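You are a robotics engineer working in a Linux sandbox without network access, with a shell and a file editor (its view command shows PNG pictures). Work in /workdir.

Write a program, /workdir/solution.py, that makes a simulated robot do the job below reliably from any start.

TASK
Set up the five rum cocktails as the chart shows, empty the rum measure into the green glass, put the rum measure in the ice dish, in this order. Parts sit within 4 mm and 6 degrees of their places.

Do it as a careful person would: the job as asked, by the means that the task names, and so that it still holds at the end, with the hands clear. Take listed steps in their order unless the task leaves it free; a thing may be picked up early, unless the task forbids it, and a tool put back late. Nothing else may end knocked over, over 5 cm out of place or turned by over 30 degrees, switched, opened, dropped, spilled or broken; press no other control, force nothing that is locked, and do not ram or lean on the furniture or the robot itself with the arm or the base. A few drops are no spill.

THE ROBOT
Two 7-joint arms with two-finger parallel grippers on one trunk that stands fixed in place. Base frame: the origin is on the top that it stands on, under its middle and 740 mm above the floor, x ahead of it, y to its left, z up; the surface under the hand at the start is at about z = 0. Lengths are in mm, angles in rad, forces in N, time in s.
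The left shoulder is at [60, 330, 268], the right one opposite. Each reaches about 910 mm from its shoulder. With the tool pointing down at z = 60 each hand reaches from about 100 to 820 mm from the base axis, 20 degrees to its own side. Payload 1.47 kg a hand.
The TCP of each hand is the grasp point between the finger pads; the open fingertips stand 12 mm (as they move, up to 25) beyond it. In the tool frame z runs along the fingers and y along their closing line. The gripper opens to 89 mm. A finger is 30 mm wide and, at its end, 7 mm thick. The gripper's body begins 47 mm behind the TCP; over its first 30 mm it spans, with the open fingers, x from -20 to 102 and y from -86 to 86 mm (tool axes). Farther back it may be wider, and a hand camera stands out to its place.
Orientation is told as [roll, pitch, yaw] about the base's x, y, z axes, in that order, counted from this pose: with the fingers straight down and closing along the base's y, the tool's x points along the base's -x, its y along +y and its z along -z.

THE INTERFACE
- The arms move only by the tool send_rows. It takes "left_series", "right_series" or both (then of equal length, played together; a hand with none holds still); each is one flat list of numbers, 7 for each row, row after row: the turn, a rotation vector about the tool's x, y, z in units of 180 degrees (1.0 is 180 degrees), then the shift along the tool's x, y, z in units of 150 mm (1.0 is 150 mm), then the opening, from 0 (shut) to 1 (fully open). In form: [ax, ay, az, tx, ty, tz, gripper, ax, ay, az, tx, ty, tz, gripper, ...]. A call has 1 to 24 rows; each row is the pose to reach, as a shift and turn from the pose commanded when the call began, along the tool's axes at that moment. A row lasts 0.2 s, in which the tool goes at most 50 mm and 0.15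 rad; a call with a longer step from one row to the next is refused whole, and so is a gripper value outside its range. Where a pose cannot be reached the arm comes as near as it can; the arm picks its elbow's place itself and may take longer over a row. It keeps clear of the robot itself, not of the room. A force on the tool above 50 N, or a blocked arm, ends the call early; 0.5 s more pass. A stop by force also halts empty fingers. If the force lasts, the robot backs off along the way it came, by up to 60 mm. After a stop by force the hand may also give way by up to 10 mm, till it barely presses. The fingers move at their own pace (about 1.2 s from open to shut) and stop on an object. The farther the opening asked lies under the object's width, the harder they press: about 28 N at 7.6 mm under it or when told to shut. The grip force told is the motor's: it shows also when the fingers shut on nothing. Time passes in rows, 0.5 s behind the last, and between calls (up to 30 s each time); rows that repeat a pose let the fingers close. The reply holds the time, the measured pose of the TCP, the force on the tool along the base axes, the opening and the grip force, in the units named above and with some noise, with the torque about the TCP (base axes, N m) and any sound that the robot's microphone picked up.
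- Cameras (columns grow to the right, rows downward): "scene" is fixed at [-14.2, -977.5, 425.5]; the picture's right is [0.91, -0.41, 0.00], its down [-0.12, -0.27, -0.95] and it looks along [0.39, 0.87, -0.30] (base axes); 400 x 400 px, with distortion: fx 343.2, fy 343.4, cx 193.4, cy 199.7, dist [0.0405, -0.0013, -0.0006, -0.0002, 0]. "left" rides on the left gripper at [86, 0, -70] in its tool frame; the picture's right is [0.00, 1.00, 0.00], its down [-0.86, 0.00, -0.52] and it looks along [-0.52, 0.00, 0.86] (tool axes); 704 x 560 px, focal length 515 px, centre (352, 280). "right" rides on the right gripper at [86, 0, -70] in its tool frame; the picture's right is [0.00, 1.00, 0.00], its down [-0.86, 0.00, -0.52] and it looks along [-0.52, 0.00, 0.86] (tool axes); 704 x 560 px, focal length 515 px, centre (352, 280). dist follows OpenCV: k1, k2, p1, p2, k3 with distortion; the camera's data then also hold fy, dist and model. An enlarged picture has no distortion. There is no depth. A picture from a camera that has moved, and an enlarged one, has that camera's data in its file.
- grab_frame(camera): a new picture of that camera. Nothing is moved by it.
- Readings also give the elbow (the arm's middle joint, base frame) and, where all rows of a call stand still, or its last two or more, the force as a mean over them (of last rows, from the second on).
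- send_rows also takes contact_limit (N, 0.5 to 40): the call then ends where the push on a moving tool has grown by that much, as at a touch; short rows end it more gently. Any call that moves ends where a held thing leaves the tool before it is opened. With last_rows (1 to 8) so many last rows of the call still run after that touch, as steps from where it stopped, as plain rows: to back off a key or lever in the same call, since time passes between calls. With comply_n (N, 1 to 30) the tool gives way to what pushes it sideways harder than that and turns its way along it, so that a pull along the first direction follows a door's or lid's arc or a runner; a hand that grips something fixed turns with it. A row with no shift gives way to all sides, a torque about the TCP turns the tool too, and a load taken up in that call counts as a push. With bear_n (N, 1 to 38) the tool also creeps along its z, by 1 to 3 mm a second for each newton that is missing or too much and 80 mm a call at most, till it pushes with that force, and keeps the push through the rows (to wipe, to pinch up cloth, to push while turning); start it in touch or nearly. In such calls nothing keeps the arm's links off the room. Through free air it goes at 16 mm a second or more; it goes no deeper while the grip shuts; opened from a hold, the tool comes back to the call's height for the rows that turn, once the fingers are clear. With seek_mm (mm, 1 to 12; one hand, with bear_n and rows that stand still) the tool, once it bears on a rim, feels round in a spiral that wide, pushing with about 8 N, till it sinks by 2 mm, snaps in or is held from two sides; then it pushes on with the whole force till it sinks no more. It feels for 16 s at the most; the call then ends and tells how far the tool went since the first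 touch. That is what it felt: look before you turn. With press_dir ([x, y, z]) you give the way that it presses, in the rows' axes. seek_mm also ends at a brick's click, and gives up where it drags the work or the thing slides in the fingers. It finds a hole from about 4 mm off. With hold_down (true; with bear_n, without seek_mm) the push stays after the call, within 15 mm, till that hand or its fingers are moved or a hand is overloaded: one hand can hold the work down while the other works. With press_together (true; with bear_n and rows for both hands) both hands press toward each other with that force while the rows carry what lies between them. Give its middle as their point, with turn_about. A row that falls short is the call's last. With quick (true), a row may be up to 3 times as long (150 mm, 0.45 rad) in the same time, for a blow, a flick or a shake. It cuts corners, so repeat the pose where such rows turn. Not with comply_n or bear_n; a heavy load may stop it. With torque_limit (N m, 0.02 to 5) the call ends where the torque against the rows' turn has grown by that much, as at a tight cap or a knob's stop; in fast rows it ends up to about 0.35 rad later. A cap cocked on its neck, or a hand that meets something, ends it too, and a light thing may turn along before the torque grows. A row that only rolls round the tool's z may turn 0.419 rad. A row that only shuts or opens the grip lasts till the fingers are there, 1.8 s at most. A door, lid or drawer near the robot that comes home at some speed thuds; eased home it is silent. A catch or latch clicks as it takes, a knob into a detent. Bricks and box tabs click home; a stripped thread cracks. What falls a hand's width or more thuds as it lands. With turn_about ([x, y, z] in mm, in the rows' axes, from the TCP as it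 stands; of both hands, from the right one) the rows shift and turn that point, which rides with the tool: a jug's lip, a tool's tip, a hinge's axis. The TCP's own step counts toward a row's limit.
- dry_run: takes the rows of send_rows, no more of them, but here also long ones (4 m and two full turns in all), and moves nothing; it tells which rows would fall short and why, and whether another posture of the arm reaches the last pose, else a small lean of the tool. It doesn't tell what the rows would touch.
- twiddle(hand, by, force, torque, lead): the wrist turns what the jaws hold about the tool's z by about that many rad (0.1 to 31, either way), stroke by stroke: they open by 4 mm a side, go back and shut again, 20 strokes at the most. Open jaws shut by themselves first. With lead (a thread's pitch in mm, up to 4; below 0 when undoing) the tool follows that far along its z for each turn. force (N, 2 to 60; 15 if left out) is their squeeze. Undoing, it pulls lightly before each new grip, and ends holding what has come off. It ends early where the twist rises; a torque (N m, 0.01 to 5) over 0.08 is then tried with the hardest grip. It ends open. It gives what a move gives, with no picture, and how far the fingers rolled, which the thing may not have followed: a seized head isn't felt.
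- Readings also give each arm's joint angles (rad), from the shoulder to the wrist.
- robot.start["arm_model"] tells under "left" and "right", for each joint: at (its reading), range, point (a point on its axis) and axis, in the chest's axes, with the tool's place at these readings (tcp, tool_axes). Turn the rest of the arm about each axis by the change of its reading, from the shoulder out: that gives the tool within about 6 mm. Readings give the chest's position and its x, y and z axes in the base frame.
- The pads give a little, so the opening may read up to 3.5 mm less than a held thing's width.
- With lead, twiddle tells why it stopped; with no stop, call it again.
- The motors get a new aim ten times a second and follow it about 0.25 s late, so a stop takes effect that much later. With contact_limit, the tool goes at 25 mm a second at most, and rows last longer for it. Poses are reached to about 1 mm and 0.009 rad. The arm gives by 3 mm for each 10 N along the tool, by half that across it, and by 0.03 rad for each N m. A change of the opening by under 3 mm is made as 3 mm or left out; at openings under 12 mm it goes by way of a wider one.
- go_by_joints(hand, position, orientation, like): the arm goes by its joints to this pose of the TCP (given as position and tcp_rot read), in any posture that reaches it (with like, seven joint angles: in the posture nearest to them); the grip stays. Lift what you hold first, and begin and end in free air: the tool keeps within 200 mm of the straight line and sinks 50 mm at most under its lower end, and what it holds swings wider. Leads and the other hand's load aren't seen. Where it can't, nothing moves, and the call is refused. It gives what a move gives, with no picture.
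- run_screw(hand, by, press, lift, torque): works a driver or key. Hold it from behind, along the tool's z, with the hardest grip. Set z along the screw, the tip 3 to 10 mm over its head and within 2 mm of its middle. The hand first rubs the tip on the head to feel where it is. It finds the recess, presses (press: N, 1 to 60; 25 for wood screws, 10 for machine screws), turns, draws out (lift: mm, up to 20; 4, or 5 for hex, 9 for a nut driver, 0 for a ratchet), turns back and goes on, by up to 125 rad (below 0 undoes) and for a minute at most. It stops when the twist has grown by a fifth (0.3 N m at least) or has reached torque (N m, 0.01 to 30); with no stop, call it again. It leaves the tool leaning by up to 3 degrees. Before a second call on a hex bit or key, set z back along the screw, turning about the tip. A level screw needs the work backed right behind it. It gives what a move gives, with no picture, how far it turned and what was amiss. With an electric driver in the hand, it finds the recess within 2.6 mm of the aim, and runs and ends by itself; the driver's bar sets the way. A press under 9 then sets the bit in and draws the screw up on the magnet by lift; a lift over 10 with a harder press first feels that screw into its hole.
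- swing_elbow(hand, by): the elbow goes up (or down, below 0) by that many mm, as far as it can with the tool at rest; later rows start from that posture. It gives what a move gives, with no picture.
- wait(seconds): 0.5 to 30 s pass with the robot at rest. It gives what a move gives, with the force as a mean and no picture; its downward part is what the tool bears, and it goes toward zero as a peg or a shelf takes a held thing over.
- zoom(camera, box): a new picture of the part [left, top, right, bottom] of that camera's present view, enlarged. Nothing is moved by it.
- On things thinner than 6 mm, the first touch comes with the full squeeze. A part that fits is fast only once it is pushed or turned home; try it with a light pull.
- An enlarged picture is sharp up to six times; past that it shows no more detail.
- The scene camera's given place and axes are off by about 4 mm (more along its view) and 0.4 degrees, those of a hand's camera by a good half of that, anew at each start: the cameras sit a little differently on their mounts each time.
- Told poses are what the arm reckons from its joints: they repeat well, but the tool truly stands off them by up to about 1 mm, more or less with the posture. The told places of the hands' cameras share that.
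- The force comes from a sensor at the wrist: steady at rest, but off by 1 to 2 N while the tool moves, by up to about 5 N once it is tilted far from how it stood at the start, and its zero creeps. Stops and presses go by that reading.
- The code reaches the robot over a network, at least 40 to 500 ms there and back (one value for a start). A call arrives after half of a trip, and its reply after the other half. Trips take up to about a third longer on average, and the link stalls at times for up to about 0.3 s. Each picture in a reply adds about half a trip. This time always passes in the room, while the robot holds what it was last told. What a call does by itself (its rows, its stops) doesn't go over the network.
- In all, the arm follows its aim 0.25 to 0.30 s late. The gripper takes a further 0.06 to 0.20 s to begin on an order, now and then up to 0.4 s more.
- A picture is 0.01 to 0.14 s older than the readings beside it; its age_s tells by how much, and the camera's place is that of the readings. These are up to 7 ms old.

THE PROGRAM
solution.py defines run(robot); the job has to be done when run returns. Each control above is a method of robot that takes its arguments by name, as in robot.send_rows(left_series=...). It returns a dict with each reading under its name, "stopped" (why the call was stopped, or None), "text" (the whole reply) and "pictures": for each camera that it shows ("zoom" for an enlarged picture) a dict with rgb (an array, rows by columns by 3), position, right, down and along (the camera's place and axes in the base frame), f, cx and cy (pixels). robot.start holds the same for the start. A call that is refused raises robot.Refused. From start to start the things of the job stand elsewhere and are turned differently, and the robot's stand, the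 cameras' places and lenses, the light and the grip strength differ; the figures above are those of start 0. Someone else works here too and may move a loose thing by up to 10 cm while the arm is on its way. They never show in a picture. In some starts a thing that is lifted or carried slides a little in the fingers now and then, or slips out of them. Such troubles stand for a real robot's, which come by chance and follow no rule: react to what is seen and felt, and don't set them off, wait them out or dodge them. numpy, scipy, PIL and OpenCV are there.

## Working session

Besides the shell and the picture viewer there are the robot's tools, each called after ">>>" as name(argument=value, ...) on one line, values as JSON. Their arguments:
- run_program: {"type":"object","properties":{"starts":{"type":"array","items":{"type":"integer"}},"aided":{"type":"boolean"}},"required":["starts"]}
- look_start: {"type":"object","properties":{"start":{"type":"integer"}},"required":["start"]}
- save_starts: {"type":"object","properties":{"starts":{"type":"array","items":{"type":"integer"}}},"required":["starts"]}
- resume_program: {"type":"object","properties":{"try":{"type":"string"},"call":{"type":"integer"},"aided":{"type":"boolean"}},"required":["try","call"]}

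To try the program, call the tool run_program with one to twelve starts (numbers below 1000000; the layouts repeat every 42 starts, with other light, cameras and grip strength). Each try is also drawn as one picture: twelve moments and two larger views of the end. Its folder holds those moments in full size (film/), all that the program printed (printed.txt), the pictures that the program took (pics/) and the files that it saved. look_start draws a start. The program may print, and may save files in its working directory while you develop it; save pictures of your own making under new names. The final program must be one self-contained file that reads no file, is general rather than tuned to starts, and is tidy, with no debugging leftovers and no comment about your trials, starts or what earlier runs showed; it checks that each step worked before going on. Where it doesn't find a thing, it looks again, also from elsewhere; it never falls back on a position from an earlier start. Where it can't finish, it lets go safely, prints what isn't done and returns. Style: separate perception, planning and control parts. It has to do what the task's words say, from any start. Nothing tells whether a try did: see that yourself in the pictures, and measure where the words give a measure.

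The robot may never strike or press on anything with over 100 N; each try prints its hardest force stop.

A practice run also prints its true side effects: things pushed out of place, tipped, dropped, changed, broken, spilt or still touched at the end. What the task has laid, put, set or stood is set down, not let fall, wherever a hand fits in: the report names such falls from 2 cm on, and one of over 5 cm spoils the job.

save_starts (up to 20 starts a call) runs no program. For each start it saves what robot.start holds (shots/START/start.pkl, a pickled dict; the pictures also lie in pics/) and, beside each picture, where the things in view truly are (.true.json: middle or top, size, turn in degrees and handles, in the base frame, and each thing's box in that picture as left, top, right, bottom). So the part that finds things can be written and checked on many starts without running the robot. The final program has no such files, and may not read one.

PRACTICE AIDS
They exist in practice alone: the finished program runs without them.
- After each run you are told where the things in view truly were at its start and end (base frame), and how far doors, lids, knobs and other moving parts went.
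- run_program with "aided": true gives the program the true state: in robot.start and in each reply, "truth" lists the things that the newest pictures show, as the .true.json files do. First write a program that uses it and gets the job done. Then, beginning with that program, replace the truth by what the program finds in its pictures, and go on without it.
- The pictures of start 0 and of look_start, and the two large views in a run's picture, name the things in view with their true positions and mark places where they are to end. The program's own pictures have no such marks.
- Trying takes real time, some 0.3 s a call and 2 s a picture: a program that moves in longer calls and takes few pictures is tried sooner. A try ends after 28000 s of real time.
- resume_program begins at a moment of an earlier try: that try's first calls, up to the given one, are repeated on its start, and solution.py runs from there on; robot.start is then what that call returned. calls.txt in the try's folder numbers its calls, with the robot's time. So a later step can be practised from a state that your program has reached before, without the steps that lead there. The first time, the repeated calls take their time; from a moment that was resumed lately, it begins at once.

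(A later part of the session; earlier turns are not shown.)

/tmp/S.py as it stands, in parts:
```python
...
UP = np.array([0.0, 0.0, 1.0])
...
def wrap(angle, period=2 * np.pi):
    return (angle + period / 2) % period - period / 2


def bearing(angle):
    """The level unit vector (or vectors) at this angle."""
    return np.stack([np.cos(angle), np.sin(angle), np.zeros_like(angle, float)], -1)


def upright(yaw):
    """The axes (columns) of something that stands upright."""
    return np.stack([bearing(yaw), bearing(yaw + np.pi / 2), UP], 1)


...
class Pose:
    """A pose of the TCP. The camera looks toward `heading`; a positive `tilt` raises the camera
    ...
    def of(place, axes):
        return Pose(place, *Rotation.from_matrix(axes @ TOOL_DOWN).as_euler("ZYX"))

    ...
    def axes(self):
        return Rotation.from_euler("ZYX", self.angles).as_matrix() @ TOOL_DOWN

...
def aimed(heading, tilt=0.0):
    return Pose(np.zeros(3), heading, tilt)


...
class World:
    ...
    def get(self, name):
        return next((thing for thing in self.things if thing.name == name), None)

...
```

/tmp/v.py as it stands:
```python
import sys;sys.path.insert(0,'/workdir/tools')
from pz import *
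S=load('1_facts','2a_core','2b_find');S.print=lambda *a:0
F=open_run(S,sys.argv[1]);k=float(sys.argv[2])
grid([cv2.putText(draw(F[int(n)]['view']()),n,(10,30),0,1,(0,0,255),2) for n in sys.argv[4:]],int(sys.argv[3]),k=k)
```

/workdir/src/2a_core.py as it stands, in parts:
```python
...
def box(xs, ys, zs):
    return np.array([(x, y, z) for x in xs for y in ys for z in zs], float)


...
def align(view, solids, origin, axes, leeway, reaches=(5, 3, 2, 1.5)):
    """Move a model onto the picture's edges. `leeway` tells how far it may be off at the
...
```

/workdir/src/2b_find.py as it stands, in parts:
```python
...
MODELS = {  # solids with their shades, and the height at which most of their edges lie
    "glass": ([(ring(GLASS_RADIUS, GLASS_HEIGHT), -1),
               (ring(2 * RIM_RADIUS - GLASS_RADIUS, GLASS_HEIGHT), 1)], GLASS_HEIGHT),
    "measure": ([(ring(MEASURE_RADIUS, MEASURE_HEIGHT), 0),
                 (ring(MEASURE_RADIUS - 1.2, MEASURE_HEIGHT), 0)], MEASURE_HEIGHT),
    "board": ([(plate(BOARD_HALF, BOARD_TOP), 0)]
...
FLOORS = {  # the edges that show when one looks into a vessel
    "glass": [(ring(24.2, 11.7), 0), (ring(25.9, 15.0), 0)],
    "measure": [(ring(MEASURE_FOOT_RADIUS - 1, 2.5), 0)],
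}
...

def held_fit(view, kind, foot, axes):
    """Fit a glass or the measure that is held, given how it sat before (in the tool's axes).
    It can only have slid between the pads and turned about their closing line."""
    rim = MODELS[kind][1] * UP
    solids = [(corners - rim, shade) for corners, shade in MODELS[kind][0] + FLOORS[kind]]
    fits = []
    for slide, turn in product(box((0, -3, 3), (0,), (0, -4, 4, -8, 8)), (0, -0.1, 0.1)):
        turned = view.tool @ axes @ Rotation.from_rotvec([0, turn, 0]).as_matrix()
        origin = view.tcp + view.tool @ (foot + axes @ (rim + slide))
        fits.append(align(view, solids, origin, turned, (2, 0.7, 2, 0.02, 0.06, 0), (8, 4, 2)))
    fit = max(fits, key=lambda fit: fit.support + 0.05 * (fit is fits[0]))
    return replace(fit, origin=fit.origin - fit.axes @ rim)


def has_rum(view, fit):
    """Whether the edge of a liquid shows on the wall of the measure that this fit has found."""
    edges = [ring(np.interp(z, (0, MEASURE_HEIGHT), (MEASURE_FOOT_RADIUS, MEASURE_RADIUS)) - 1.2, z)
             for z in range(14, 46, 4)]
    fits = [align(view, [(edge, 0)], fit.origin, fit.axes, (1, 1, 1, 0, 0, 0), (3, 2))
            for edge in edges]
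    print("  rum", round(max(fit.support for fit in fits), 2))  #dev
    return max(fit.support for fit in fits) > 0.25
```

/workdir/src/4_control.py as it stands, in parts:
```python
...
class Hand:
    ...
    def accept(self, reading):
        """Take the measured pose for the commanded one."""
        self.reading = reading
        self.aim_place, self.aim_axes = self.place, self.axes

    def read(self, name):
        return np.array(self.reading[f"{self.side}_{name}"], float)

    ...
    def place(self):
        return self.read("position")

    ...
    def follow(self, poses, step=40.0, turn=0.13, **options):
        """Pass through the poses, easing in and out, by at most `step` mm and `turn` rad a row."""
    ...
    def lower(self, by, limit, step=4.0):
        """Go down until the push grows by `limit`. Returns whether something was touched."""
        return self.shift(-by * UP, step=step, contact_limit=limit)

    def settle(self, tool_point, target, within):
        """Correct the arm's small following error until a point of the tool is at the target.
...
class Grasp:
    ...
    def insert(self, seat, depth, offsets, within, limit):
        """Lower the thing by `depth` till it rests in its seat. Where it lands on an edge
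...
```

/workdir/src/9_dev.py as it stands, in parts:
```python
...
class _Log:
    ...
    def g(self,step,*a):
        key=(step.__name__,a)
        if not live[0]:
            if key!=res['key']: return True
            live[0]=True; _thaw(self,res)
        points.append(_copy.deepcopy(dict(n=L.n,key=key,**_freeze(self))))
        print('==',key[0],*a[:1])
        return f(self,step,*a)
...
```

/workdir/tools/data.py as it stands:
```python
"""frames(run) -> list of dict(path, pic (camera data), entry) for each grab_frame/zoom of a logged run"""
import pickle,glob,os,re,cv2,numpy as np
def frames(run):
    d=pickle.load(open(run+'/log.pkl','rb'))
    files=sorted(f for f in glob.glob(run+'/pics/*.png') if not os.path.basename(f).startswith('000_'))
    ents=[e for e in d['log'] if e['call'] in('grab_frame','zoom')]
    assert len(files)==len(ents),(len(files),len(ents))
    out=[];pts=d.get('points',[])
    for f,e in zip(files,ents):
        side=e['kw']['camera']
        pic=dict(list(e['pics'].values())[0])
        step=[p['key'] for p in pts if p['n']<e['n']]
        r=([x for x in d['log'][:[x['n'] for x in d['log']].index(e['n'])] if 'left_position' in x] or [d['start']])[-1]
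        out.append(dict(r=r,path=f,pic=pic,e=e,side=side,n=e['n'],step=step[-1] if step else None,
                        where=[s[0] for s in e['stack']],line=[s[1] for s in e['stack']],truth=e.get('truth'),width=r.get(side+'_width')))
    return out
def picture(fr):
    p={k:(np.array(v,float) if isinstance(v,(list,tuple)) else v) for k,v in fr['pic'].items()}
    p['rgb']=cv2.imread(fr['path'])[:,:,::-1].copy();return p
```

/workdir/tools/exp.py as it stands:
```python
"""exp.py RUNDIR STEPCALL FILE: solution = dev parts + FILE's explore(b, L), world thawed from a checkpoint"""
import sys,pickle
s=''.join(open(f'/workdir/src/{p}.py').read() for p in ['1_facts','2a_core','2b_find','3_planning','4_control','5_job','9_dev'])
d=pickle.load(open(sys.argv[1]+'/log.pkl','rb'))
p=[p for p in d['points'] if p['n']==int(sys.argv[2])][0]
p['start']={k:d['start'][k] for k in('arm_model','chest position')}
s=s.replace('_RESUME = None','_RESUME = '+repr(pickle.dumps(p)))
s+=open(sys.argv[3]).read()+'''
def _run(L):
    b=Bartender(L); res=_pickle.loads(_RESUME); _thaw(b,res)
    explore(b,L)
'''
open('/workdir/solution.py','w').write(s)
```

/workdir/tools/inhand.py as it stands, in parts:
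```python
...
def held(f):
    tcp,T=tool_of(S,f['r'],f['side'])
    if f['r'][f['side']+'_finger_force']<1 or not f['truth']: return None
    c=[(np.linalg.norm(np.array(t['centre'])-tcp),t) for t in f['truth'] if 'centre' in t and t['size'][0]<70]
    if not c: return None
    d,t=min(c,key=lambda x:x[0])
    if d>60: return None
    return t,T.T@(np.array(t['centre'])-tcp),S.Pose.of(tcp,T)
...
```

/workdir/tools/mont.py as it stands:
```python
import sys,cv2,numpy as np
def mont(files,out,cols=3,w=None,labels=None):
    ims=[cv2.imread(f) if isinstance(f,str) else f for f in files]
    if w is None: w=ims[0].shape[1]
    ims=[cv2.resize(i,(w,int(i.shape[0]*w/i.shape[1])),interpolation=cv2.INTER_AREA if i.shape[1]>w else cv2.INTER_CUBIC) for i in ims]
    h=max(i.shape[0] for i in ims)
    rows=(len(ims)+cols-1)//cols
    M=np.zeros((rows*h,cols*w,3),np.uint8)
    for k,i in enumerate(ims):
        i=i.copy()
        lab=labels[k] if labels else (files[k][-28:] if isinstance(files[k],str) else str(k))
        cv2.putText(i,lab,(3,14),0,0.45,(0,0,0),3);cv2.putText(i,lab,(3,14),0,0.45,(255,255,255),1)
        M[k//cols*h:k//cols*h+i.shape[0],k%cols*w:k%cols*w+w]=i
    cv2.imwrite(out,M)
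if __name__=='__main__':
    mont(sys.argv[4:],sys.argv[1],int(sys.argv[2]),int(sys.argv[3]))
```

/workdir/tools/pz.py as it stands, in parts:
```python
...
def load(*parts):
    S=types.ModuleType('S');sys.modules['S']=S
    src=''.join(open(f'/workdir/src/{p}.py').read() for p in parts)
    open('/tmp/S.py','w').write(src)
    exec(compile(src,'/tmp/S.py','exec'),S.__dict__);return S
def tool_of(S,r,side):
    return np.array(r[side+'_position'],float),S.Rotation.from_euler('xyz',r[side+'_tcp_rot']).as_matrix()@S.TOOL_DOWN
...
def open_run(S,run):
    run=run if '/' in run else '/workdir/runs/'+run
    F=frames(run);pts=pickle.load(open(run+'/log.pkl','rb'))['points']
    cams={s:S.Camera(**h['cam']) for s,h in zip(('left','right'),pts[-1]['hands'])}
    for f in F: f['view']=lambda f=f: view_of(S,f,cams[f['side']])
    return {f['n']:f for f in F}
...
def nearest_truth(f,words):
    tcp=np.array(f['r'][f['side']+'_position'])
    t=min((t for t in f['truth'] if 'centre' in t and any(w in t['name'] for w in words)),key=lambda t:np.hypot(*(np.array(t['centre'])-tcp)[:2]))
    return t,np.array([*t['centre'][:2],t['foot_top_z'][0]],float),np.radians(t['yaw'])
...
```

View /workdir/runs/028_start29/pics/420_zoom.png

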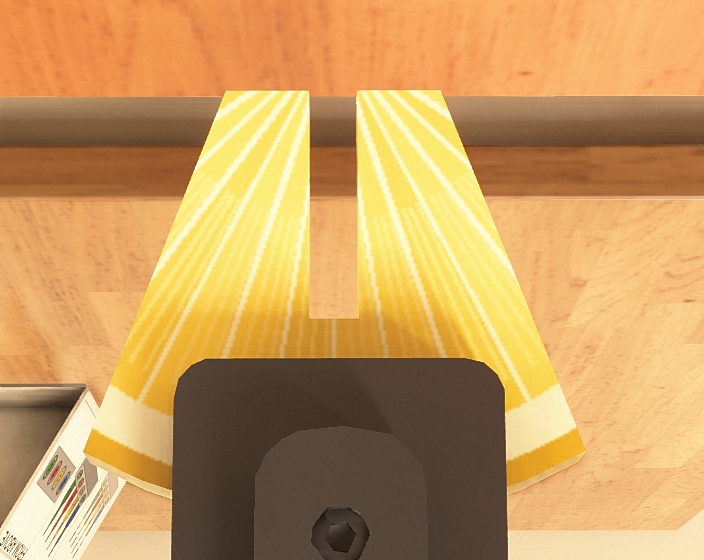

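```bash
cd /workdir && cat > /tmp/e1.py <<'E'

def explore(b,L):
    l,r=b.hands
    l.accept(L.start); l.opening=6.3; l.parked=False
    yaw=np.radians(-56.2); u=bearing(yaw); p0=l.place.copy()
    for off in np.arange(-3.2,3.3,0.4):
        l.settle(np.zeros(3),p0+off*u-1.5*UP,(0.15,0.6,0.6))
        above=l.pose
        t=l.lower(6,0.7,0.6)
        tr=[x for x in l.reading['truth'] if 'pineapple' in x['name']]
        print(round(off,1),t,round((l.place-p0)@u,2),round(l.place[2]-p0[2],1),l.read('contact_force'),tr and (tr[0]['centre'],tr[0]['tilt']))
        l.follow([above],step=3)
E
python3 tools/exp.py runs/027_start29 341 /tmp/e1.py
```

```text
(no output)
```

>>> resume_program(try="runs/027_start29", call=368, aided=true)

```text
start 29: the program ran to its end; ended at 728 s after 85 calls; force stops 0; side effects: fl fruit is still touched; picture: runs/029_start29/film.png
truly, at the start (base frame, mm): tasting board middle [325.0, 235.0, 11.0], turned -86.0 degrees; ice block middle [371.0, 613.0, 20.0], turned -179.0 degrees; lime wheel middle [348.0, -68.0, 27.0], turned -87.0 degrees; blue glass middle [456.0, 409.0, 41.0], turned 84.0 degrees; ice block middle [312.0, 603.0, 20.0], turned -172.0 degrees; lime wheel middle [280.0, -72.0, 27.0], turned -87.0 degrees; orange glass middle [479.0, 221.0, 41.0], turned 24.0 degrees; ice block middle [381.0, 554.0, 20.0], turned -165.0 degrees; orange wheel middle [416.0, -65.0, 33.0], turned -87.0 degrees; pineapple wedge middle [314.0, -70.0, 27.0], turned -87.0 degrees; red glass middle [484.0, 322.0, 41.0], turned 162.0 degrees; lemon wheel middle [382.0, -67.0, 30.0], turned -87.0 degrees; rum measure middle [129.0, 579.0, 28.0], turned -148.0 degrees; dish top [347.0, 579.0, 4.0], turned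 -170.0 degrees; ice dish middle [347.0, 579.0, 7.0], turned -170.0 degrees; garnish rack middle [348.0, -68.0, 9.0], turned -87.0 degrees
truly, at the end (base frame, mm): tasting board middle [325.0, 235.0, 11.0], turned -86.0 degrees; green glass middle [324.0, 420.0, 54.0], turned -60.0 degrees; ice block middle [325.0, 421.0, 43.0], turned -171.0 degrees; lime wheel middle [340.0, 397.0, 92.0], turned -56.0 degrees; blue glass middle [330.0, 328.0, 54.0], turned 28.0 degrees; lime wheel middle [346.0, 305.0, 92.0], turned -56.0 degrees; orange glass middle [336.0, 236.0, 54.0], turned 69.0 degrees; ice block middle [332.0, 328.0, 43.0], turned -151.0 degrees; orange wheel middle [352.0, 213.0, 92.0], turned -56.0 degrees; yellow glass middle [343.0, 145.0, 54.0], turned -85.0 degrees; pineapple wedge middle [361.0, 118.0, 119.0], turned -56.0 degrees; red glass middle [349.0, 52.0, 54.0], turned -108.0 degrees; lemon wheel middle [382.0, -67.0, 30.0], turned -87.0 degrees; rum measure middle [129.0, 579.0, 28.0], turned -148.0 degrees; dish top [347.0, 579.0, 4.0], turned -170.0 degrees; garnish rack middle [348.0, -68.0, 9.0], turned -87.0 degrees
[425] 3.2 True 3.36 -3.7 [ 0.6 -0.9  0.6] ([361.0, 118.0, 117.0], 1)
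```

```bash
cd /workdir && cat runs/029_start29/log.txt
```

```text
[348] -3.2 True -2.72 -3.4 [ 0.6 -0.2  1.2] ([357.0, 123.0, 117.0], 0)
[354] -2.8 True -2.86 -3.3 [ 0.4 -0.4  0.8] ([358.0, 124.0, 117.0], 1)
[359] -2.4 True -2.41 -2.7 [ 0.5 -0.4  0.4] ([357.0, 123.0, 117.0], 1)
[361] -2.0 True -2.27 -4.2 [ 0.7 -0.4  0.4] ([357.0, 123.0, 116.0], 1)
[366] -1.6 True -2.11 -7.8 [ 0.9 -0.4  0.1] ([357.0, 123.0, 112.0], 1)
[371] -1.2 True -0.69 -3.5 [ 0.8 -0.6  0.3] ([358.0, 122.0, 117.0], 0)
[373] -0.8 True -0.8 -3.4 [ 1.  -0.6  0.5] ([358.0, 122.0, 117.0], 0)
[376] -0.4 True -0.06 -3.3 [ 0.7 -0.7  0.9] ([358.0, 121.0, 117.0], 0)
[385] -0.0 True 0.05 -3.6 [ 1.  -0.8  0.3] ([359.0, 121.0, 117.0], 0)
[391] 0.4 True 0.22 -3.4 [ 0.8 -0.7  0.7] ([359.0, 121.0, 117.0], 0)
[396] 0.8 True 0.97 -3.6 [ 0.7 -0.8  0.9] ([359.0, 120.0, 117.0], 0)
[399] 1.2 True 1.3 -3.0 [ 0.9 -0.9  0.4] ([360.0, 120.0, 118.0], 0)
[403] 1.6 True 1.41 -3.5 [ 0.7 -0.6  0.5] ([359.0, 120.0, 117.0], 0)
[413] 2.0 True 2.33 -3.6 [ 0.9 -1.1  0.7] ([360.0, 119.0, 117.0], 0)
[419] 2.4 True 2.69 -3.8 [ 0.6 -0.9  0.8] ([360.0, 119.0, 117.0], 0)
[421] 2.8 True 2.83 -3.9 [ 1.1 -0.9  1.2] ([360.0, 119.0, 117.0], 0)
[425] 3.2 True 3.36 -3.7 [ 0.6 -0.9  0.6] ([361.0, 118.0, 117.0], 1)
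real 125s {'send_rows': 125}
```

```bash
cd /workdir && cat > /tmp/p3.py <<'E'
import sys,pickle,glob,numpy as np
from scipy.spatial.transform import Rotation as R
np.set_printoptions(precision=0,suppress=True)
D=np.diag([-1,1,-1.])
cnt={}
for run in sorted(glob.glob('/workdir/runs/02[0-7]*')):
    try: d=pickle.load(open(run+'/log.pkl','rb'))
    except Exception: continue
    cur=None;k=0
    for e in d['log']:
        if e['call']!='send_rows': continue
        s='left' if 'left_series' in e['kw'] else 'right'
        if e.get('stopped') and 'left the tool' in e['stopped']: print(run[14:],e['n'],'OUT',cur and cur[0],'lift#',k,'t',round(e['time']-cur[2],1),e[s+'_position'],e[s+'_width'],e[s+'_contact_force'])
        if e[s+'_finger_force']<1 or e[s+'_width']<3: cur=None;continue
        tcp=np.array(e[s+'_position']);T=R.from_euler('xyz',e[s+'_tcp_rot']).as_matrix()@D
        c=[(np.linalg.norm(np.array(t['centre'])-tcp),t) for t in e.get('truth') or [] if 'centre' in t and t['size'][0]<70]
        if not c: continue
        dd,t=min(c,key=lambda x:x[0])
        if dd>60: continue
        p=T.T@(np.array(t['centre'])-tcp)
        if cur is None:
            cur=[t['name'],p,e['time']];k+=1;kk=t['name'].split()[-1];cnt[kk]=cnt.get(kk,0)+1
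        elif t['name']==cur[0]:
            if np.linalg.norm(p-cur[1])>2.6: print(run[14:],e['n'],t['name'],'lift#',k,'t',round(e['time']-cur[2],1),'d',T@(p-cur[1]),'tilt',t['tilt'],'z',round(tcp[2]),[x[0] for x in e['stack'][-5:-2]])
            cur[1]=p
print(cnt)
E
python3 /tmp/p3.py
```

```text
020_start0 157 red glass lift# 5 t 10.2 d [-1. -0. -5.] tilt 1 z 91 ['g', 'place_glass', 'hover']
020_start0 212 ice block lift# 7 t 12.7 d [-0. -1. -5.] tilt 1 z 191 ['add_ice', 'bring', 'travel']
024_start17 234 ice block lift# 7 t 8.6 d [-0.  0. -3.] tilt 0 z 190 ['add_ice', 'bring', 'travel']
025_start9 446 rum measure lift# 16 t 5.1 d [1. 2. 2.] tilt 3 z 191 ['add_rum', 'take', 'rise']
026_start13 112 orange glass lift# 3 t 9.7 d [ 0. -1. -5.] tilt 0 z 95 ['attempt', 'place_glass', 'hover']
026_start13 348 ice block lift# 9 t 2.4 d [-0. -0. -4.] tilt 1 z 71 ['add_ice', 'take', 'shift']
026_start33 335 lime wheel lift# 10 t 23.0 d [ 2. -2.  1.] tilt 7 z 139 ['insert', 'lower', 'shift']
026_start7 151 yellow glass lift# 4 t 8.3 d [-2. -2.  0.] tilt 0 z 190 ['place_glass', 'bring', 'travel']
027_start14 46 green glass lift# 1 t 8.1 d [-0.  1.  3.] tilt 1 z 190 ['bring', 'go_on', 'travel']
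027_start14 104 orange glass lift# 3 t 2.5 d [ -0.   0. -13.] tilt 0 z 80 ['place_glass', 'take', 'shift']
027_start14 121 orange glass lift# 3 t 26.6 d [1. 3. 0.] tilt 3 z 182 ['put_back', 'travel', 'rise']
027_start15 119 OUT orange glass lift# 3 t 7.2 [274.7, -5.3, 190.5] 50.4 [0.6, 0.3, -1.0]
027_start16 72 blue glass lift# 2 t 2.2 d [ -0.   1. -19.] tilt 0 z 81 ['place_glass', 'take', 'shift']
027_start16 73 blue glass lift# 2 t 4.0 d [-1. -2. -4.] tilt 1 z 190 ['place_glass', 'take', 'rise']
027_start16 81 blue glass lift# 2 t 12.6 d [-2. -2.  6.] tilt 2 z 93 ['attempt', 'place_glass', 'insert']
027_start16 82 blue glass lift# 2 t 14.1 d [1. 0. 3.] tilt 0 z 88 ['attempt', 'place_glass', 'insert']
027_start16 84 blue glass lift# 2 t 17.9 d [2. 3. 1.] tilt 4 z 180 ['put_back', 'travel', 'rise']
027_start16 150 orange glass lift# 4 t 3.9 d [-1.  0. -4.] tilt 0 z 190 ['place_glass', 'take', 'rise']
027_start16 216 red glass lift# 6 t 7.1 d [ 0. -2.  7.] tilt 0 z 191 ['bring', 'go_on', 'travel']
027_start29 402 pineapple wedge lift# 13 t 80.2 d [-0. -0.  3.] tilt 0 z 56 ['put_back', 'lower', 'shift']
027_start3 118 orange glass lift# 3 t 15.4 d [-0.  1. -5.] tilt 0 z 87 ['attempt', 'place_glass', 'insert']
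027_start3 143 orange glass lift# 3 t 54.4 d [ 0. -1. -5.] tilt 1 z 87 ['attempt', 'place_glass', 'insert']
027_start33 442 OUT rum measure lift# 14 t 42.6 [316.4, 182.3, 194.5] 35.2 [-0.3, -0.1, 0.3]
027_start6 202 ice block lift# 6 t 6.6 d [-0.  0. -3.] tilt 1 z 189 ['bring', 'go_on', 'travel']
027_start6 448 rum measure lift# 15 t 1.9 d [ 1. -1.  3.] tilt 4 z 58 ['add_rum', 'take', 'shift']
027_start9 466 rum measure lift# 14 t 37.7 d [-1. -1.  5.] tilt 4 z 185 ['bring', 'go_on', 'travel']
{'glass': 148, 'block': 79, 'wheel': 131, 'wedge': 28, 'measure': 20}
```

```bash
cd /workdir && sed -n '/\[11[0-9]\]/,$p' runs/027_start15/log.txt | cut -c1-200 | head -24; python3 - <<'E'
import sys;sys.path.insert(0,'/workdir/tools')
from pz import *
F=frames('/workdir/runs/027_start15')
for f in F:
    if f['n']>119 and f['n']<175:
        t=[x for x in f['truth'] if x['name']=='orange glass']
        print(f['n'],f['side'],f['r'][f['side']+'_position'],t and {k:v for k,v in t[0].items() if k not in('name','size')})
E
```

```text
[110]   loc orange glass [-0.26  0.25  0.49] 0.0 s0.80 m0.80 v1.00
[119] STOP stopped in row 7 (left hand): the held thing left the tool; the commanded pose is now the measured one
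[119] SOUND heard thud
[119] Trouble: stopped in row 7 (left hand): the held thing left the tool; the commanded pose is now the measured one.
[128] unmoved orange glass [  7.97 -11.86   0.  ] 0.07
[128] cand glass [158.47 -98.63] 0.41 False
[128] found board 202 -14 73; dish 228 351 61; rack 345 -321 95; yellow glass 510 -220 0; red glass 430 146 0; measure 366 273 0; ice 188 341 67; ice 240 311 55; ice 269 363 61; orange 413 -315 95; le
[134] unmoved orange glass [26.27  5.42  0.  ] 0.06
[134] found board 202 -14 73; dish 228 351 61; rack 345 -321 95; yellow glass 510 -220 0; red glass 430 146 0; measure 366 273 0; ice 188 341 67; ice 240 311 55; ice 269 363 61; orange 413 -315 95; le
[166] unmoved orange glass [-23.99  25.55   0.  ] 0.11
[166] cand glass [ 510.69 -220.1 ] 0.85 False
[166] cand glass [430.08 146.41] 0.79 False
[166] cand glass [ 132.9  -180.83] 0.47 False
[166] cand glass [158.56 -93.52] 0.36 False
[166] found board 202 -14 73; dish 228 351 61; rack 345 -321 95; yellow glass 510 -220 0; red glass 430 146 0; measure 366 273 0; ice 188 341 67; ice 240 311 55; ice 269 363 61; orange 413 -315 95; le
[202] unmoved orange glass [  3.22 -17.9    0.  ] 0.07
[202] cand glass [430.59 146.05] 0.85 False
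[202] cand glass [ 510.21 -220.01] 0.85 False
[202] cand glass [ 132.51 -189.63] 0.47 False
[202] cand glass [158.31 -94.75] 0.31 False
[202] found board 202 -14 73; dish 228 351 61; rack 345 -321 95; yellow glass 510 -220 0; red glass 430 146 0; measure 366 273 0; ice 188 341 67; ice 240 311 55; ice 269 363 61; orange 413 -315 95; le
[202] Trouble: there is no sign of the orange glass.
[206] unmoved orange glass [  6.74 -15.27   0.  ] 0.07
[206] cand glass [158.31 -98.47] 0.42 False
121 left [274.7, -5.7, 190.7] {'centre': [345.0, -115.0, 28.0], 'yaw': 156.0, 'tilt': 88, 'foot_top_z': [-14.0, 69.0]}
128 right [256.5, -36.7, 325.3] {'centre': [345.0, -115.0, 28.0], 'yaw': 156.0, 'tilt': 88, 'foot_top_z': [-14.0, 69.0]}
131 right [307.4, 50.9, 289.9] {'centre': [345.0, -115.0, 28.0], 'yaw': 156.0, 'tilt': 88, 'foot_top_z': [-14.0, 69.0]}
134 right [310.6, -138.1, 263.4] {'centre': [345.0, -115.0, 28.0], 'yaw': 156.0, 'tilt': 88, 'foot_top_z': [-14.0, 69.0]}
141 left [329.2, 105.6, 414.1] {'centre': [345.0, -115.0, 28.0], 'yaw': 156.0, 'tilt': 88, 'foot_top_z': [-14.0, 69.0]}
144 left [279.0, 305.7, 414.8] {'centre': [345.0, -115.0, 28.0], 'yaw': 156.0, 'tilt': 88, 'foot_top_z': [-14.0, 69.0]}
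147 left [339.3, 505.7, 415.1] {'centre': [345.0, -115.0, 28.0], 'yaw': 156.0, 'tilt': 88, 'foot_top_z': [-14.0, 69.0]}
151 left [288.2, 696.8, 413.7] {'centre': [345.0, -115.0, 28.0], 'yaw': 156.0, 'tilt': 88, 'foot_top_z': [-14.0, 69.0]}
156 right [330.2, -107.6, 415.9] {'centre': [345.0, -115.0, 28.0], 'yaw': 156.0, 'tilt': 88, 'foot_top_z': [-14.0, 69.0]}
159 right [279.8, -308.2, 415.0] {'centre': [345.0, -115.0, 28.0], 'yaw': 156.0, 'tilt': 88, 'foot_top_z': [-14.0, 69.0]}
162 right [339.7, -507.7, 414.2] {'centre': [345.0, -115.0, 28.0], 'yaw': 156.0, 'tilt': 88, 'foot_top_z': [-14.0, 69.0]}
166 right [290.8, -697.3, 414.8] {'centre': [345.0, -115.0, 28.0], 'yaw': 156.0, 'tilt': 88, 'foot_top_z': [-14.0, 69.0]}
171 left [241.0, 137.1, 335.0] {'centre': [345.0, -115.0, 28.0], 'yaw': 156.0, 'tilt': 88, 'foot_top_z': [-14.0, 69.0]}
174 left [400.4, 235.8, 335.3] {'centre': [345.0, -115.0, 28.0], 'yaw': 156.0, 'tilt': 88, 'foot_top_z': [-14.0, 69.0]}
```

```bash
cd /workdir && python3 /tmp/v.py 027_start15 0.8 2 121 128 131 156
```

```text
(no output)
```

View /tmp/o.png

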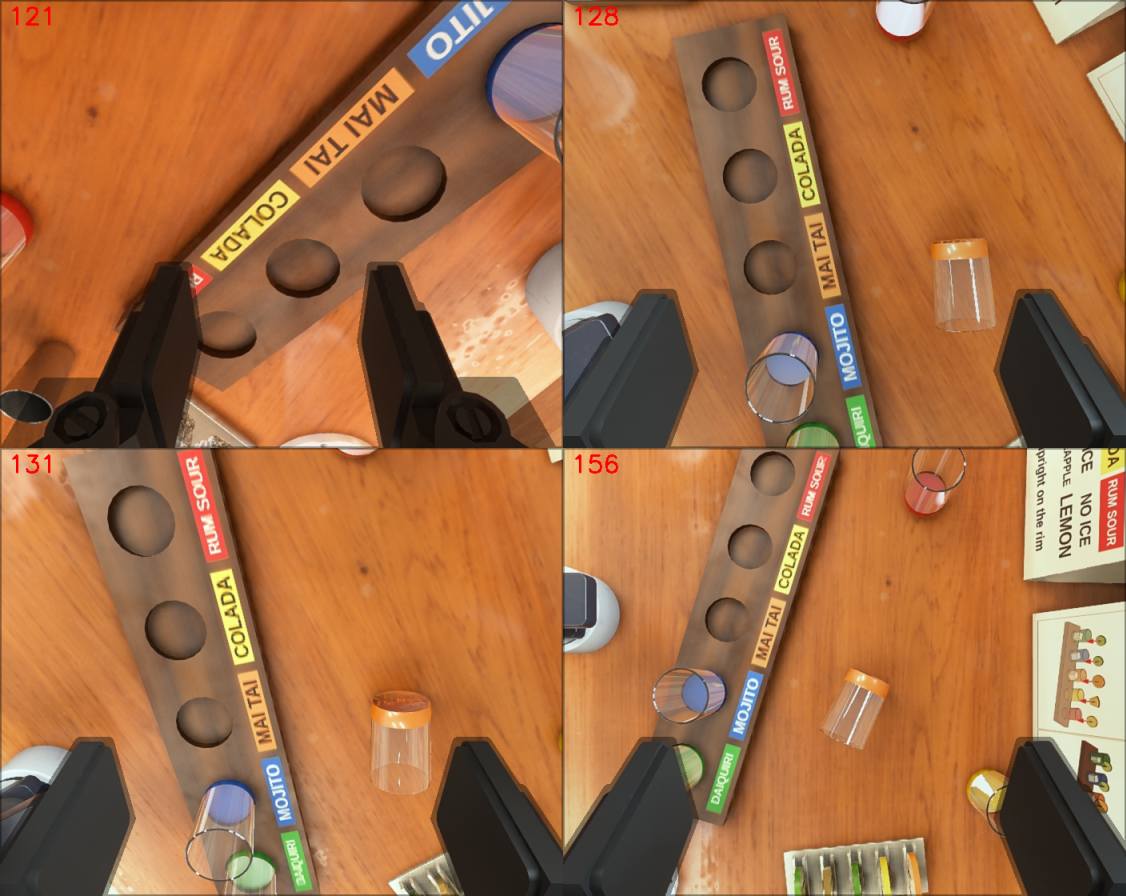

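```bash
cd /workdir && cat tools/data.py; cat > /tmp/h1.py <<'E'
import sys;sys.path.insert(0,'/workdir/tools')
from pz import *
S=load('1_facts','2a_core','2b_find');S.print=lambda *a:0
out=[]
for run in sorted(glob.glob('/workdir/runs/02[5-7]*')):
    try: F=open_run(S,run)
    except Exception as x: print(run,x);continue
    for n,f in F.items():
        tcp,T=tool_of(S,f['r'],f['side'])
        if f['r'][f['side']+'_finger_force']<1 or not f['truth'] or f['width']<36: continue
        c=[(np.linalg.norm(np.array(t['centre'])-tcp),t) for t in f['truth'] if 'centre' in t and (t['name'].endswith('glass') or 'measure' in t['name'])]
        if not c: continue
        d,t=min(c,key=lambda x:x[0])
        if d>50: continue
        out.append((run[14:],n,'glass' if 'glass' in t['name'] else 'measure',t,f['where'][-2:],round(tcp[2])))
print(len(out));pickle.dump(out,open('/tmp/held.pkl','wb'))
for o in out:
    if o[0] in('027_start14','027_start16','027_start3') and o[1]<230: print(o[0],o[1],o[3]['name'],o[3]['centre'][2]-o[5],o[3]['tilt'],o[4],o[5])
E
python3 /tmp/h1.py
```

```text
"""frames(run) -> list of dict(path, pic (camera data), entry) for each grab_frame/zoom of a logged run"""
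import pickle,glob,os,re,cv2,numpy as np
def frames(run):
    d=pickle.load(open(run+'/log.pkl','rb'))
    files=sorted(f for f in glob.glob(run+'/pics/*.png') if not os.path.basename(f).startswith('000_'))
    ents=[e for e in d['log'] if e['call'] in('grab_frame','zoom')]
    assert len(files)==len(ents),(len(files),len(ents))
    out=[];pts=d.get('points',[])
    for f,e in zip(files,ents):
        side=e['kw']['camera']
        pic=dict(list(e['pics'].values())[0])
        step=[p['key'] for p in pts if p['n']<e['n']]
        r=([x for x in d['log'][:[x['n'] for x in d['log']].index(e['n'])] if 'left_position' in x] or [d['start']])[-1]
        out.append(dict(r=r,path=f,pic=pic,e=e,side=side,n=e['n'],step=step[-1] if step else None,
                        where=[s[0] for s in e['stack']],line=[s[1] for s in e['stack']],truth=e.get('truth'),width=r.get(side+'_width')))
    return out
def picture(fr):
    p={k:(np.array(v,float) if isinstance(v,(list,tuple)) else v) for k,v in fr['pic'].items()}
    p['rgb']=cv2.imread(fr['path'])[:,:,::-1].copy();return p
572
027_start14 42 green glass -21.0 0 ['take', 'look'] 62
027_start14 47 green glass -18.0 1 ['inspect', 'look'] 190
027_start14 48 green glass -18.0 1 ['look', 'look'] 190
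027_start14 50 green glass -18.0 0 ['look', 'look'] 93
027_start14 74 blue glass -21.0 0 ['take', 'look'] 62
027_start14 79 blue glass -21.0 0 ['inspect', 'look'] 190
027_start14 80 blue glass -21.0 0 ['look', 'look'] 190
027_start14 82 blue glass -21.0 0 ['look', 'look'] 95
027_start14 103 orange glass -21.0 0 ['take', 'look'] 62
027_start14 108 orange glass -34.0 0 ['inspect', 'look'] 190
027_start14 109 orange glass -34.0 0 ['look', 'look'] 190
027_start14 111 orange glass -35.0 0 ['look', 'look'] 96
027_start14 157 orange glass -21.0 0 ['take', 'look'] 62
027_start14 162 orange glass -20.0 0 ['inspect', 'look'] 192
027_start14 163 orange glass -20.0 0 ['look', 'look'] 192
027_start14 165 orange glass -20.0 0 ['look', 'look'] 97
027_start14 190 yellow glass -21.0 0 ['take', 'look'] 62
027_start14 195 yellow glass -21.0 0 ['inspect', 'look'] 190
027_start14 196 yellow glass -21.0 0 ['look', 'look'] 190
027_start14 198 yellow glass -21.0 0 ['look', 'look'] 95
027_start14 222 red glass -21.0 0 ['take', 'look'] 62
027_start14 227 red glass -21.0 0 ['inspect', 'look'] 189
027_start14 228 red glass -21.0 0 ['look', 'look'] 189
027_start16 43 green glass -21.0 0 ['take', 'look'] 62
027_start16 48 green glass -21.0 0 ['inspect', 'look'] 190
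027_start16 49 green glass -21.0 0 ['look', 'look'] 190
027_start16 51 green glass -21.0 0 ['look', 'look'] 95
027_start16 71 blue glass -21.0 0 ['take', 'look'] 62
027_start16 76 blue glass -43.0 1 ['inspect', 'look'] 189
027_start16 77 blue glass -43.0 1 ['look', 'look'] 189
027_start16 79 blue glass -43.0 0 ['look', 'look'] 97
027_start16 119 blue glass -21.0 0 ['take', 'look'] 62
027_start16 124 blue glass -21.0 0 ['inspect', 'look'] 191
027_start16 125 blue glass -21.0 0 ['look', 'look'] 191
027_start16 127 blue glass -21.0 0 ['look', 'look'] 95
027_start16 148 orange glass -21.0 0 ['take', 'look'] 62
027_start16 153 orange glass -26.0 0 ['inspect', 'look'] 191
027_start16 154 orange glass -26.0 0 ['look', 'look'] 191
027_start16 156 orange glass -26.0 0 ['look', 'look'] 100
027_start16 180 yellow glass -21.0 0 ['take', 'look'] 62
027_start16 185 yellow glass -21.0 0 ['inspect', 'look'] 191
027_start16 186 yellow glass -21.0 0 ['look', 'look'] 191
027_start16 188 yellow glass -21.0 0 ['look', 'look'] 96
027_start16 212 red glass -21.0 0 ['take', 'look'] 62
027_start16 217 red glass -14.0 0 ['inspect', 'look'] 191
027_start16 218 red glass -14.0 0 ['look', 'look'] 191
027_start16 220 red glass -15.0 0 ['look', 'look'] 91
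027_start3 44 green glass -22.0 0 ['take', 'look'] 63
027_start3 49 green glass -21.0 0 ['inspect', 'look'] 189
027_start3 50 green glass -21.0 0 ['look', 'look'] 189
027_start3 52 green glass -21.0 0 ['look', 'look'] 95
027_start3 78 blue glass -21.0 0 ['take', 'look'] 62
027_start3 83 blue glass -21.0 0 ['inspect', 'look'] 190
027_start3 84 blue glass -21.0 0 ['look', 'look'] 190
027_start3 86 blue glass -21.0 0 ['look', 'look'] 95
027_start3 106 orange glass -21.0 0 ['take', 'look'] 62
027_start3 111 orange glass -22.0 0 ['inspect', 'look'] 190
027_start3 112 orange glass -22.0 0 ['look', 'look'] 190
027_start3 114 orange glass -21.0 0 ['look', 'look'] 94
```

```bash
cd /workdir && python3 - <<'E'
import re
p='src/2b_find.py';s=open(p).read()
a=s.index('def held_fit');b=s.index('def has_rum')
s=s[:a]+'''def held_fit(view, kind, foot, axes):
    """Fit a glass or the measure that is held, given how it sat before (in the tool's axes).
    It can only have slid between the pads and turned about their closing line."""
    rim = MODELS[kind][1] * UP
    solids = [(corners - rim, shade) for corners, shade in MODELS[kind][0] + FLOORS[kind]]

    def from_start(slide, turn):
        turned = view.tool @ axes @ Rotation.from_rotvec([0, turn, 0]).as_matrix()
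        origin = view.tcp + view.tool @ (foot + axes @ (rim + slide))
        return align(view, solids, origin, turned, (2, 0.7, 2, 0.02, 0.06, 0), (8, 4, 2))

    def merit(slide, fit):
        return fit.support - 0.03 * slide.any() - 0.002 * np.linalg.norm(slide)

    fits = [(slide, from_start(slide, 0)) for slide in box((0, -4, 4), (0,), range(-30, 19, 3))]
    fits = sorted(fits, key=lambda pair: -merit(*pair))[:4]
    fits += [(slide, from_start(slide, turn)) for slide, _ in fits for turn in (-0.1, 0.1)]
    fit = max(fits, key=lambda pair: merit(*pair))[1]
    return replace(fit, origin=fit.origin - fit.axes @ rim)


'''+s[b:]
open(p,'w').write(s)
E
cat > /tmp/h2.py <<'E'
import sys,time;sys.path.insert(0,'/workdir/tools')
from pz import *
from multiprocessing import Pool
S=load('1_facts','2a_core','2b_find');S.print=lambda *a:0
H=pickle.load(open('/tmp/held.pkl','rb'))
def job(run):
    F=open_run(S,run);out=[];rng=np.random.default_rng(0)
    for o in H:
        if o[0]!=run or o[4][0]=='take' or (o[4][0]=='look' and o[5]>150): continue
        f=F[o[1]];t=o[3];v=f['view']();kind=o[2]
        if t['tilt']>10: continue
        h={'glass':41,'measure':28}[kind];c=np.array(t['centre'],float)
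        pose=S.Pose.of(v.tcp,v.tool);axes=S.aimed(0,pose.tilt).axes.T
        nominal=-S.aimed(0,pose.tilt).axes[2]*{'glass':62,'measure':40}[kind]
        t0=time.time();fit=S.held_fit(v,kind,nominal,axes)
        e=S.upright(pose.heading).T@(fit.origin+fit.axes[:,2]*h-c)
        sl=c[2]-h-(v.tcp+v.tool@nominal)[2]
        out.append((run,o[1],kind,round(pose.tilt,2),o[5],round(sl),e,round(np.degrees(np.arccos(fit.axes[2,2])),1),t['tilt'],round(fit.support,2),round(fit.visible,2),time.time()-t0))
    return out
runs=sorted(set(o[0] for o in H))
with Pool(2) as P: R=sum(P.map(job,runs),[])
pickle.dump(R,open('/tmp/h2.pkl','wb'))
for r in R:
    if np.abs(r[6]).max()>1.8 or abs(r[5])>2 or r[9]<0.42 or abs(r[7]-r[8])>2: print(*r[:-1])
print(len(R),np.mean([r[-1] for r in R]),np.percentile([r[9] for r in R],[0,5,50,95]),np.std([r[6] for r in R],0))
E
time python3 /tmp/h2.py
```

```text
025_start9 54 glass 0.31 99 0 [-1.32  0.15  2.26] 0.4 0 0.41 0.5
025_start9 471 measure 0.95 70 6 [ 0.99  0.26 -0.1 ] 8.3 8 0.55 0.37
026_start13 113 glass -0.0 95 -5 [-0.26 -0.36  0.07] 0.2 0 0.42 0.56
026_start3 79 glass 0.3 95 -1 [-0.72 -0.13  2.25] 0.5 0 0.52 0.49
026_start33 190 glass 0.3 96 0 [-1.17 -0.26  1.91] 0.5 0 0.5 0.49
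026_start4 122 glass 0.0 94 0 [-0.7   0.11  0.6 ] 0.4 0 0.41 0.55
026_start7 154 glass -0.3 95 1 [-0.62 -0.89  2.01] 1.6 0 0.53 0.42
027_start12 168 glass 0.01 193 0 [ 0.68  0.25 -0.18] 0.5 0 0.41 0.55
027_start13 142 glass 0.01 93 1 [-0.14 -0.41 -0.28] 0.3 0 0.4 0.55
027_start14 47 glass -0.0 190 3 [ 0.74  0.78 -1.3 ] 1.2 1 0.47 0.56
027_start14 50 glass -0.02 93 3 [ 0.87  0.43 -0.87] 0.1 0 0.47 0.56
027_start14 108 glass 0.0 190 -13 [-0.18 -0.12 -0.02] 0.3 0 0.5 0.77
027_start14 111 glass 0.0 96 -14 [-0.8   0.21  0.26] 0.3 0 0.47 0.77
027_start14 521 measure 0.94 67 1 [-0.52 -0.14 -2.55] 2.6 3 0.42 0.48
027_start16 76 glass -0.0 189 -22 [-0.54 -0.62  1.  ] 1.0 1 0.42 0.82
027_start16 79 glass 0.0 97 -22 [-0.82  0.06  1.39] 0.4 0 0.44 0.82
027_start16 153 glass 0.0 191 -5 [0.15 0.38 0.12] 0.2 0 0.51 0.56
027_start16 156 glass 0.0 100 -5 [0.17 0.02 0.13] 0.2 0 0.49 0.56
027_start16 217 glass 0.0 191 7 [ 0.85  0.42 -1.08] 0.5 0 0.51 0.55
027_start16 220 glass 0.0 91 6 [ 0.    0.08 -0.47] 0.5 0 0.5 0.55
027_start29 50 glass -0.3 188 0 [ 1.89  0.07 -0.63] 0.3 0 0.5 0.64
027_start33 469 measure -0.8 191 0 [-1.55  0.16 -1.06] 2.9 0 0.22 0.56
027_start33 472 measure -0.8 71 0 [-0.44 -0.12 -1.63] 2.1 0 0.19 0.56
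027_start4 466 measure 0.96 192 -1 [0.46 0.2  2.27] 1.0 0 0.51 0.51
027_start4 469 measure 0.95 73 -1 [0.03 0.44 2.15] 0.6 0 0.6 0.52
027_start6 111 glass 0.3 94 0 [-0.93 -0.4   1.86] 0.5 0 0.42 0.49
027_start6 464 measure 0.95 188 3 [-0.35  0.04  0.81] 3.8 4 0.56 0.38
027_start7 156 glass -0.3 95 0 [-1.57 -1.25  2.4 ] 1.5 0 0.5 0.42
027_start7 475 measure 0.95 194 1 [-0.38  0.24  2.01] 1.4 1 0.5 0.47
027_start9 52 glass 0.31 192 0 [-1.09 -0.11  1.87] 0.8 1 0.43 0.5
027_start9 55 glass 0.3 97 0 [-0.77  0.35  2.28] 0.9 1 0.41 0.5
027_start9 467 measure 0.94 185 8 [0.41 0.85 0.07] 3.1 4 0.64 0.36
027_start9 470 measure 0.89 57 8 [0.38 0.15 0.53] 0.3 0 0.65 0.36
196 0.4038844631642711 [0.19 0.42 0.49 0.6 ] [0.6  0.47 0.81]
real	0m47.337s
user	1m25.336s
sys	0m0.613s
```

```bash
cd /workdir && cat > /tmp/i1.py <<'E'
import sys,time;sys.path.insert(0,'/workdir/tools')
from pz import *
S=load('1_facts','2a_core','2b_find');S.print=lambda *a:0
for run in sorted(glob.glob('/workdir/runs/02[5-7]*')):
    d=pickle.load(open(run+'/log.pkl','rb'))
    T={}
    for e in d['log'][:60]:
        for x in e.get('truth') or []:
            if x['name']=='ice block': T[tuple(x['centre'])]=x
    p=[p for p in d['points'] if p['key'][0]=='add_ice']
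    if not p: continue
    o=[]
    for t in p[0]['things']:
        if t['kind']=='ice':
            x=min(T.values(),key=lambda x:np.hypot(*(x['centre']-t['foot'])[:2]))
            o.append(f"{np.hypot(*(x['centre']-t['foot'])[:2]):4.1f}/{np.degrees(S.wrap(t['yaw']-np.radians(x['yaw']),np.pi/2)):4.0f}")
    F=frames(run);held=[]
    for f in F:
        if f['step'] and f['step'][0]=='add_ice' and f['where'][-2]=='take' and f['r'][f['side']+'_finger_force']>1:
            tcp,Tl=tool_of(S,f['r'],f['side']);t,foot,yaw=nearest_truth(f,['ice block']);P=S.Pose.of(tcp,Tl)
            held.append(f"{(foot-tcp)@S.bearing(P.heading):4.1f}")
    print(run[14:].ljust(12),*o,'|',*held,'|',*[l.split('s0.')[1].replace(' m0.','/')[:5] for l in open(run+'/log.txt') if 'loc ice' in l][:8])
E
python3 /tmp/i1.py
```

```text
025_start6    0.4/   2  1.2/   3 |  0.5  0.3  0.8  0.8 | 60/60 52/49 55/56 54/51
025_start9    5.1/   3  0.6/   1  5.9/  -4 |  3.2  3.4  1.8  2.5  1.6  1.8 | 48/59 52/49 52/60 50/50 48/59 59/53
026_start1    1.1/   2  1.1/  -3  2.4/   1 | -1.0 -1.6 -0.9 -0.1 -1.5 -1.3 | 38/13 42/29 60/59 49/49 56/61 45/65 49/63
026_start10   4.7/   1  2.8/  -4  2.6/   3 | -0.5 -0.5  0.6  0.3 -1.0 -0.7 | 48/58 55/62 41/22 62/62 58/61 61/65
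026_start11   2.6/   4  1.3/   3  1.9/   2 | -1.3 -1.2  2.0  1.9  2.0  2.2 | 48/65 57/61 58/63 62/48 61/63 52/54
026_start13   0.8/   2  1.7/   1  0.7/   3 | -0.0  0.4 -1.1 -0.5 -0.4 -0.4 | 44/53 55/63 42/62 47/66 45/63 56/60
026_start29   0.7/   1  0.5/  -3  0.7/  -4 | -0.4 -0.2 -0.5 -0.3 -0.6 -1.4 | 47/51 61/58 60/57 61/49 55/64 58/57
026_start3    2.8/  -3  2.8/   1  1.3/   2 |  4.0  2.6 -1.1 -1.1  0.1  0.2 | 41/69 46/53 45/66 48/58 39/64 51/29
026_start33   1.2/   1  0.5/  -3  1.1/   2 |  0.0  0.1 -1.2 -0.9  3.0  2.7 | 61/62 57/59 55/66 60/62 45/42 53/25
026_start4    1.7/   3  1.0/   2  0.4/  -2 | -0.8 -0.5 -0.3 -0.3 -1.1 -0.1 | 60/57 54/62 37/62 49/65 47/43 58/36
026_start7    1.4/   1  0.6/   2  1.3/   3 |  0.0 -0.6 -0.4  0.0 -0.8 -0.5 | 48/61 57/65 48/56 48/56 54/55 45/58
027_start12   1.1/   1  1.8/   3  3.4/   2 | -0.5  0.0 | 52/61 59/55 59/61 51/55 27/17 22/06 25/14 25/09
027_start13   1.8/   2  1.2/  -5  0.9/  -3 |  2.7  0.7  2.2 | 44/67 49/54 46/55 55/62 50/65 52/49
027_start14   1.1/   2  0.9/  -3  2.2/   1 |  3.9  4.5  4.1 | 37/41 55/38 47/14 50/19 47/30 56/52
027_start16   1.9/   1  1.3/   2  0.6/   3 |  0.2 -3.4  1.4 | 56/68 57/64 58/66 60/62 46/65 64/58
027_start29   0.6/   0  0.5/  -4  0.6/  -5 | -0.2  0.1  2.2 | 63/56 59/50 52/54 64/58 66/63 54/49
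027_start33   1.1/   1  1.0/   2  0.1/  -3 | -0.6  0.1  3.1 | 55/54 39/20 63/65 60/59 48/65 57/54
027_start4    0.7/   2  2.3/   3  1.4/   4 | -0.1 -0.1  1.3 | 56/54 53/64 44/63 46/66 50/39 64/36
027_start6    0.7/   2  0.5/   3 29.2/ -28 |  1.0 -0.4  4.2 | 57/56 53/50 17/52 30/53 50/57 53/54 52/56 58/42
027_start7    2.4/   1  0.7/   2  1.0/   3 | -0.5 -0.8  2.1 | 49/64 53/64 50/58 52/59 54/62 52/44
027_start9    0.7/   1  5.0/   3  7.2/   2 |  2.3  2.4  3.1 | 53/60 56/51 57/61 53/54 53/61 60/54
```

```bash
cd /workdir && cat > tools/judge.py <<'E'
"""judge.py RUNS...: last known truth of each thing from the log (aided runs), against the chart"""
import sys,pickle,numpy as np
w=lambda a,p:(a+p/2)%p-p/2
for run in sys.argv[1:]:
    d=pickle.load(open(run+'/log.pkl','rb'));T={};parts={}
    for e in d['log']:
        for x in e.get('truth') or []:
            if 'centre' not in x: continue
            if x['name'].endswith('glass') or x['name'] in('tasting board','ice dish','rum measure'): T[x['name']]=x
            elif 38<x['centre'][2]<100 and x['name']!='garnish rack':
                G=[g for n,g in T.items() if n.endswith('glass') and np.hypot(*(np.array(g['centre'])-x['centre'])[:2])<33]
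                if G: parts[G[0]['name'].split()[0],'ice' if 'ice' in x['name'] else 'fruit']=x
    if 'tasting board' not in T: continue
    b=T['tasting board'];o=[]
    for c,y in(('green',0),('blue',25),('orange',50)):
        x=parts.get((c,'ice'))
        o.append(f"{w(x['yaw']-b['yaw']-y,90):3.0f}/{np.hypot(*(np.array(x['centre'])-T[c+' glass']['centre'])[:2]):.1f}/{x['centre'][2]:.0f}" if x else '-')
    for c in('green','blue','orange','yellow','red'):
        x=parts.get((c,'fruit'))
        if x:
            a=np.radians(b['yaw']+30);e=np.array(x['centre'])[:2]-T[c+' glass']['centre'][:2]-27.5*np.array([np.cos(a),np.sin(a)])
        o.append(f"{w(x['yaw']-b['yaw']-30,180):2.0f}/{np.hypot(*e):.1f}" if x else '-')
    print(run.split('/')[-1].ljust(12),*o)
E
python3 tools/judge.py runs/02[5-7]*
```

```text
025_start6     0/0.0/43  -2/1.0/43 - - - - - -
025_start9     0/1.0/43   1/2.2/43  -1/2.2/43  0/1.0  0/0.3  0/1.3  0/0.3  0/0.3
026_start1     0/1.0/43   0/2.0/43   2/1.0/43  0/1.0  0/0.3  0/1.2  0/1.0  0/1.0
026_start10    1/1.4/43   0/2.2/43   0/1.4/43  0/1.2  0/0.6  0/0.6  0/0.9  1/0.9
026_start11    0/1.0/43   1/1.0/43   1/2.2/43  0/0.8  0/0.8  0/0.9  0/0.2  0/0.2
026_start12  - - - - - - - -
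026_start13   -2/1.4/43  -2/1.4/43  -7/2.2/43  0/1.4  0/0.8  0/0.7 - -
026_start29    0/1.0/43   0/2.0/43   0/1.0/43  0/0.7  0/0.7  0/0.4  0/0.9  0/0.4
026_start3     3/1.0/43   0/1.0/43   0/1.0/43 -1/0.8 -1/0.7  0/0.6  6/21.1  0/0.7
026_start33    0/1.0/43   2/0.0/43   0/1.4/43 - -  0/0.9  5/24.1  7/27.5
026_start4     0/1.0/43   0/1.0/43  -2/1.4/43  1/0.7  0/1.1  0/0.3 - -
026_start7     2/1.0/43   0/1.4/43   3/2.2/43 -  0/0.9 - - -
027_start12    0/0.0/43   0/1.4/43 - - - - - -
027_start13    0/1.4/43   0/2.2/43   4/1.0/43  0/1.4  0/0.8  0/0.5  0/0.5  0/0.8
027_start14    0/1.0/43   0/1.4/43 -10/1.0/43  0/0.4  0/0.9  0/1.0  0/1.0  0/0.7
027_start15  - - - - - - - -
027_start16    0/2.0/43  -1/1.4/43   4/1.0/43  0/0.8  0/0.2  0/1.8  0/0.8  0/1.5
027_start29    5/1.4/43   0/2.0/43   0/1.4/43  0/0.7  0/0.7  0/0.7  0/1.3 -
027_start3   - - - - - - - -
027_start33    0/1.4/43  -5/0.0/43   0/2.0/43  0/1.3  0/0.3  0/1.1  0/0.3  0/0.3
027_start4     2/1.4/43   0/0.0/43   7/1.4/43  0/1.7  0/1.0  0/0.3  0/0.3  0/1.7
027_start6    -4/1.4/43  -2/1.0/43   1/1.0/43  0/0.4  0/1.0  0/1.2  0/0.4  0/1.0
027_start7    -5/1.0/43   1/2.0/43   1/2.0/43  0/0.9  0/0.9  0/0.9  0/0.8  0/0.3
027_start9    -1/1.4/43   3/1.4/43   0/2.0/43  1/0.3  0/0.3  0/0.3  0/1.1  0/0.3
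```

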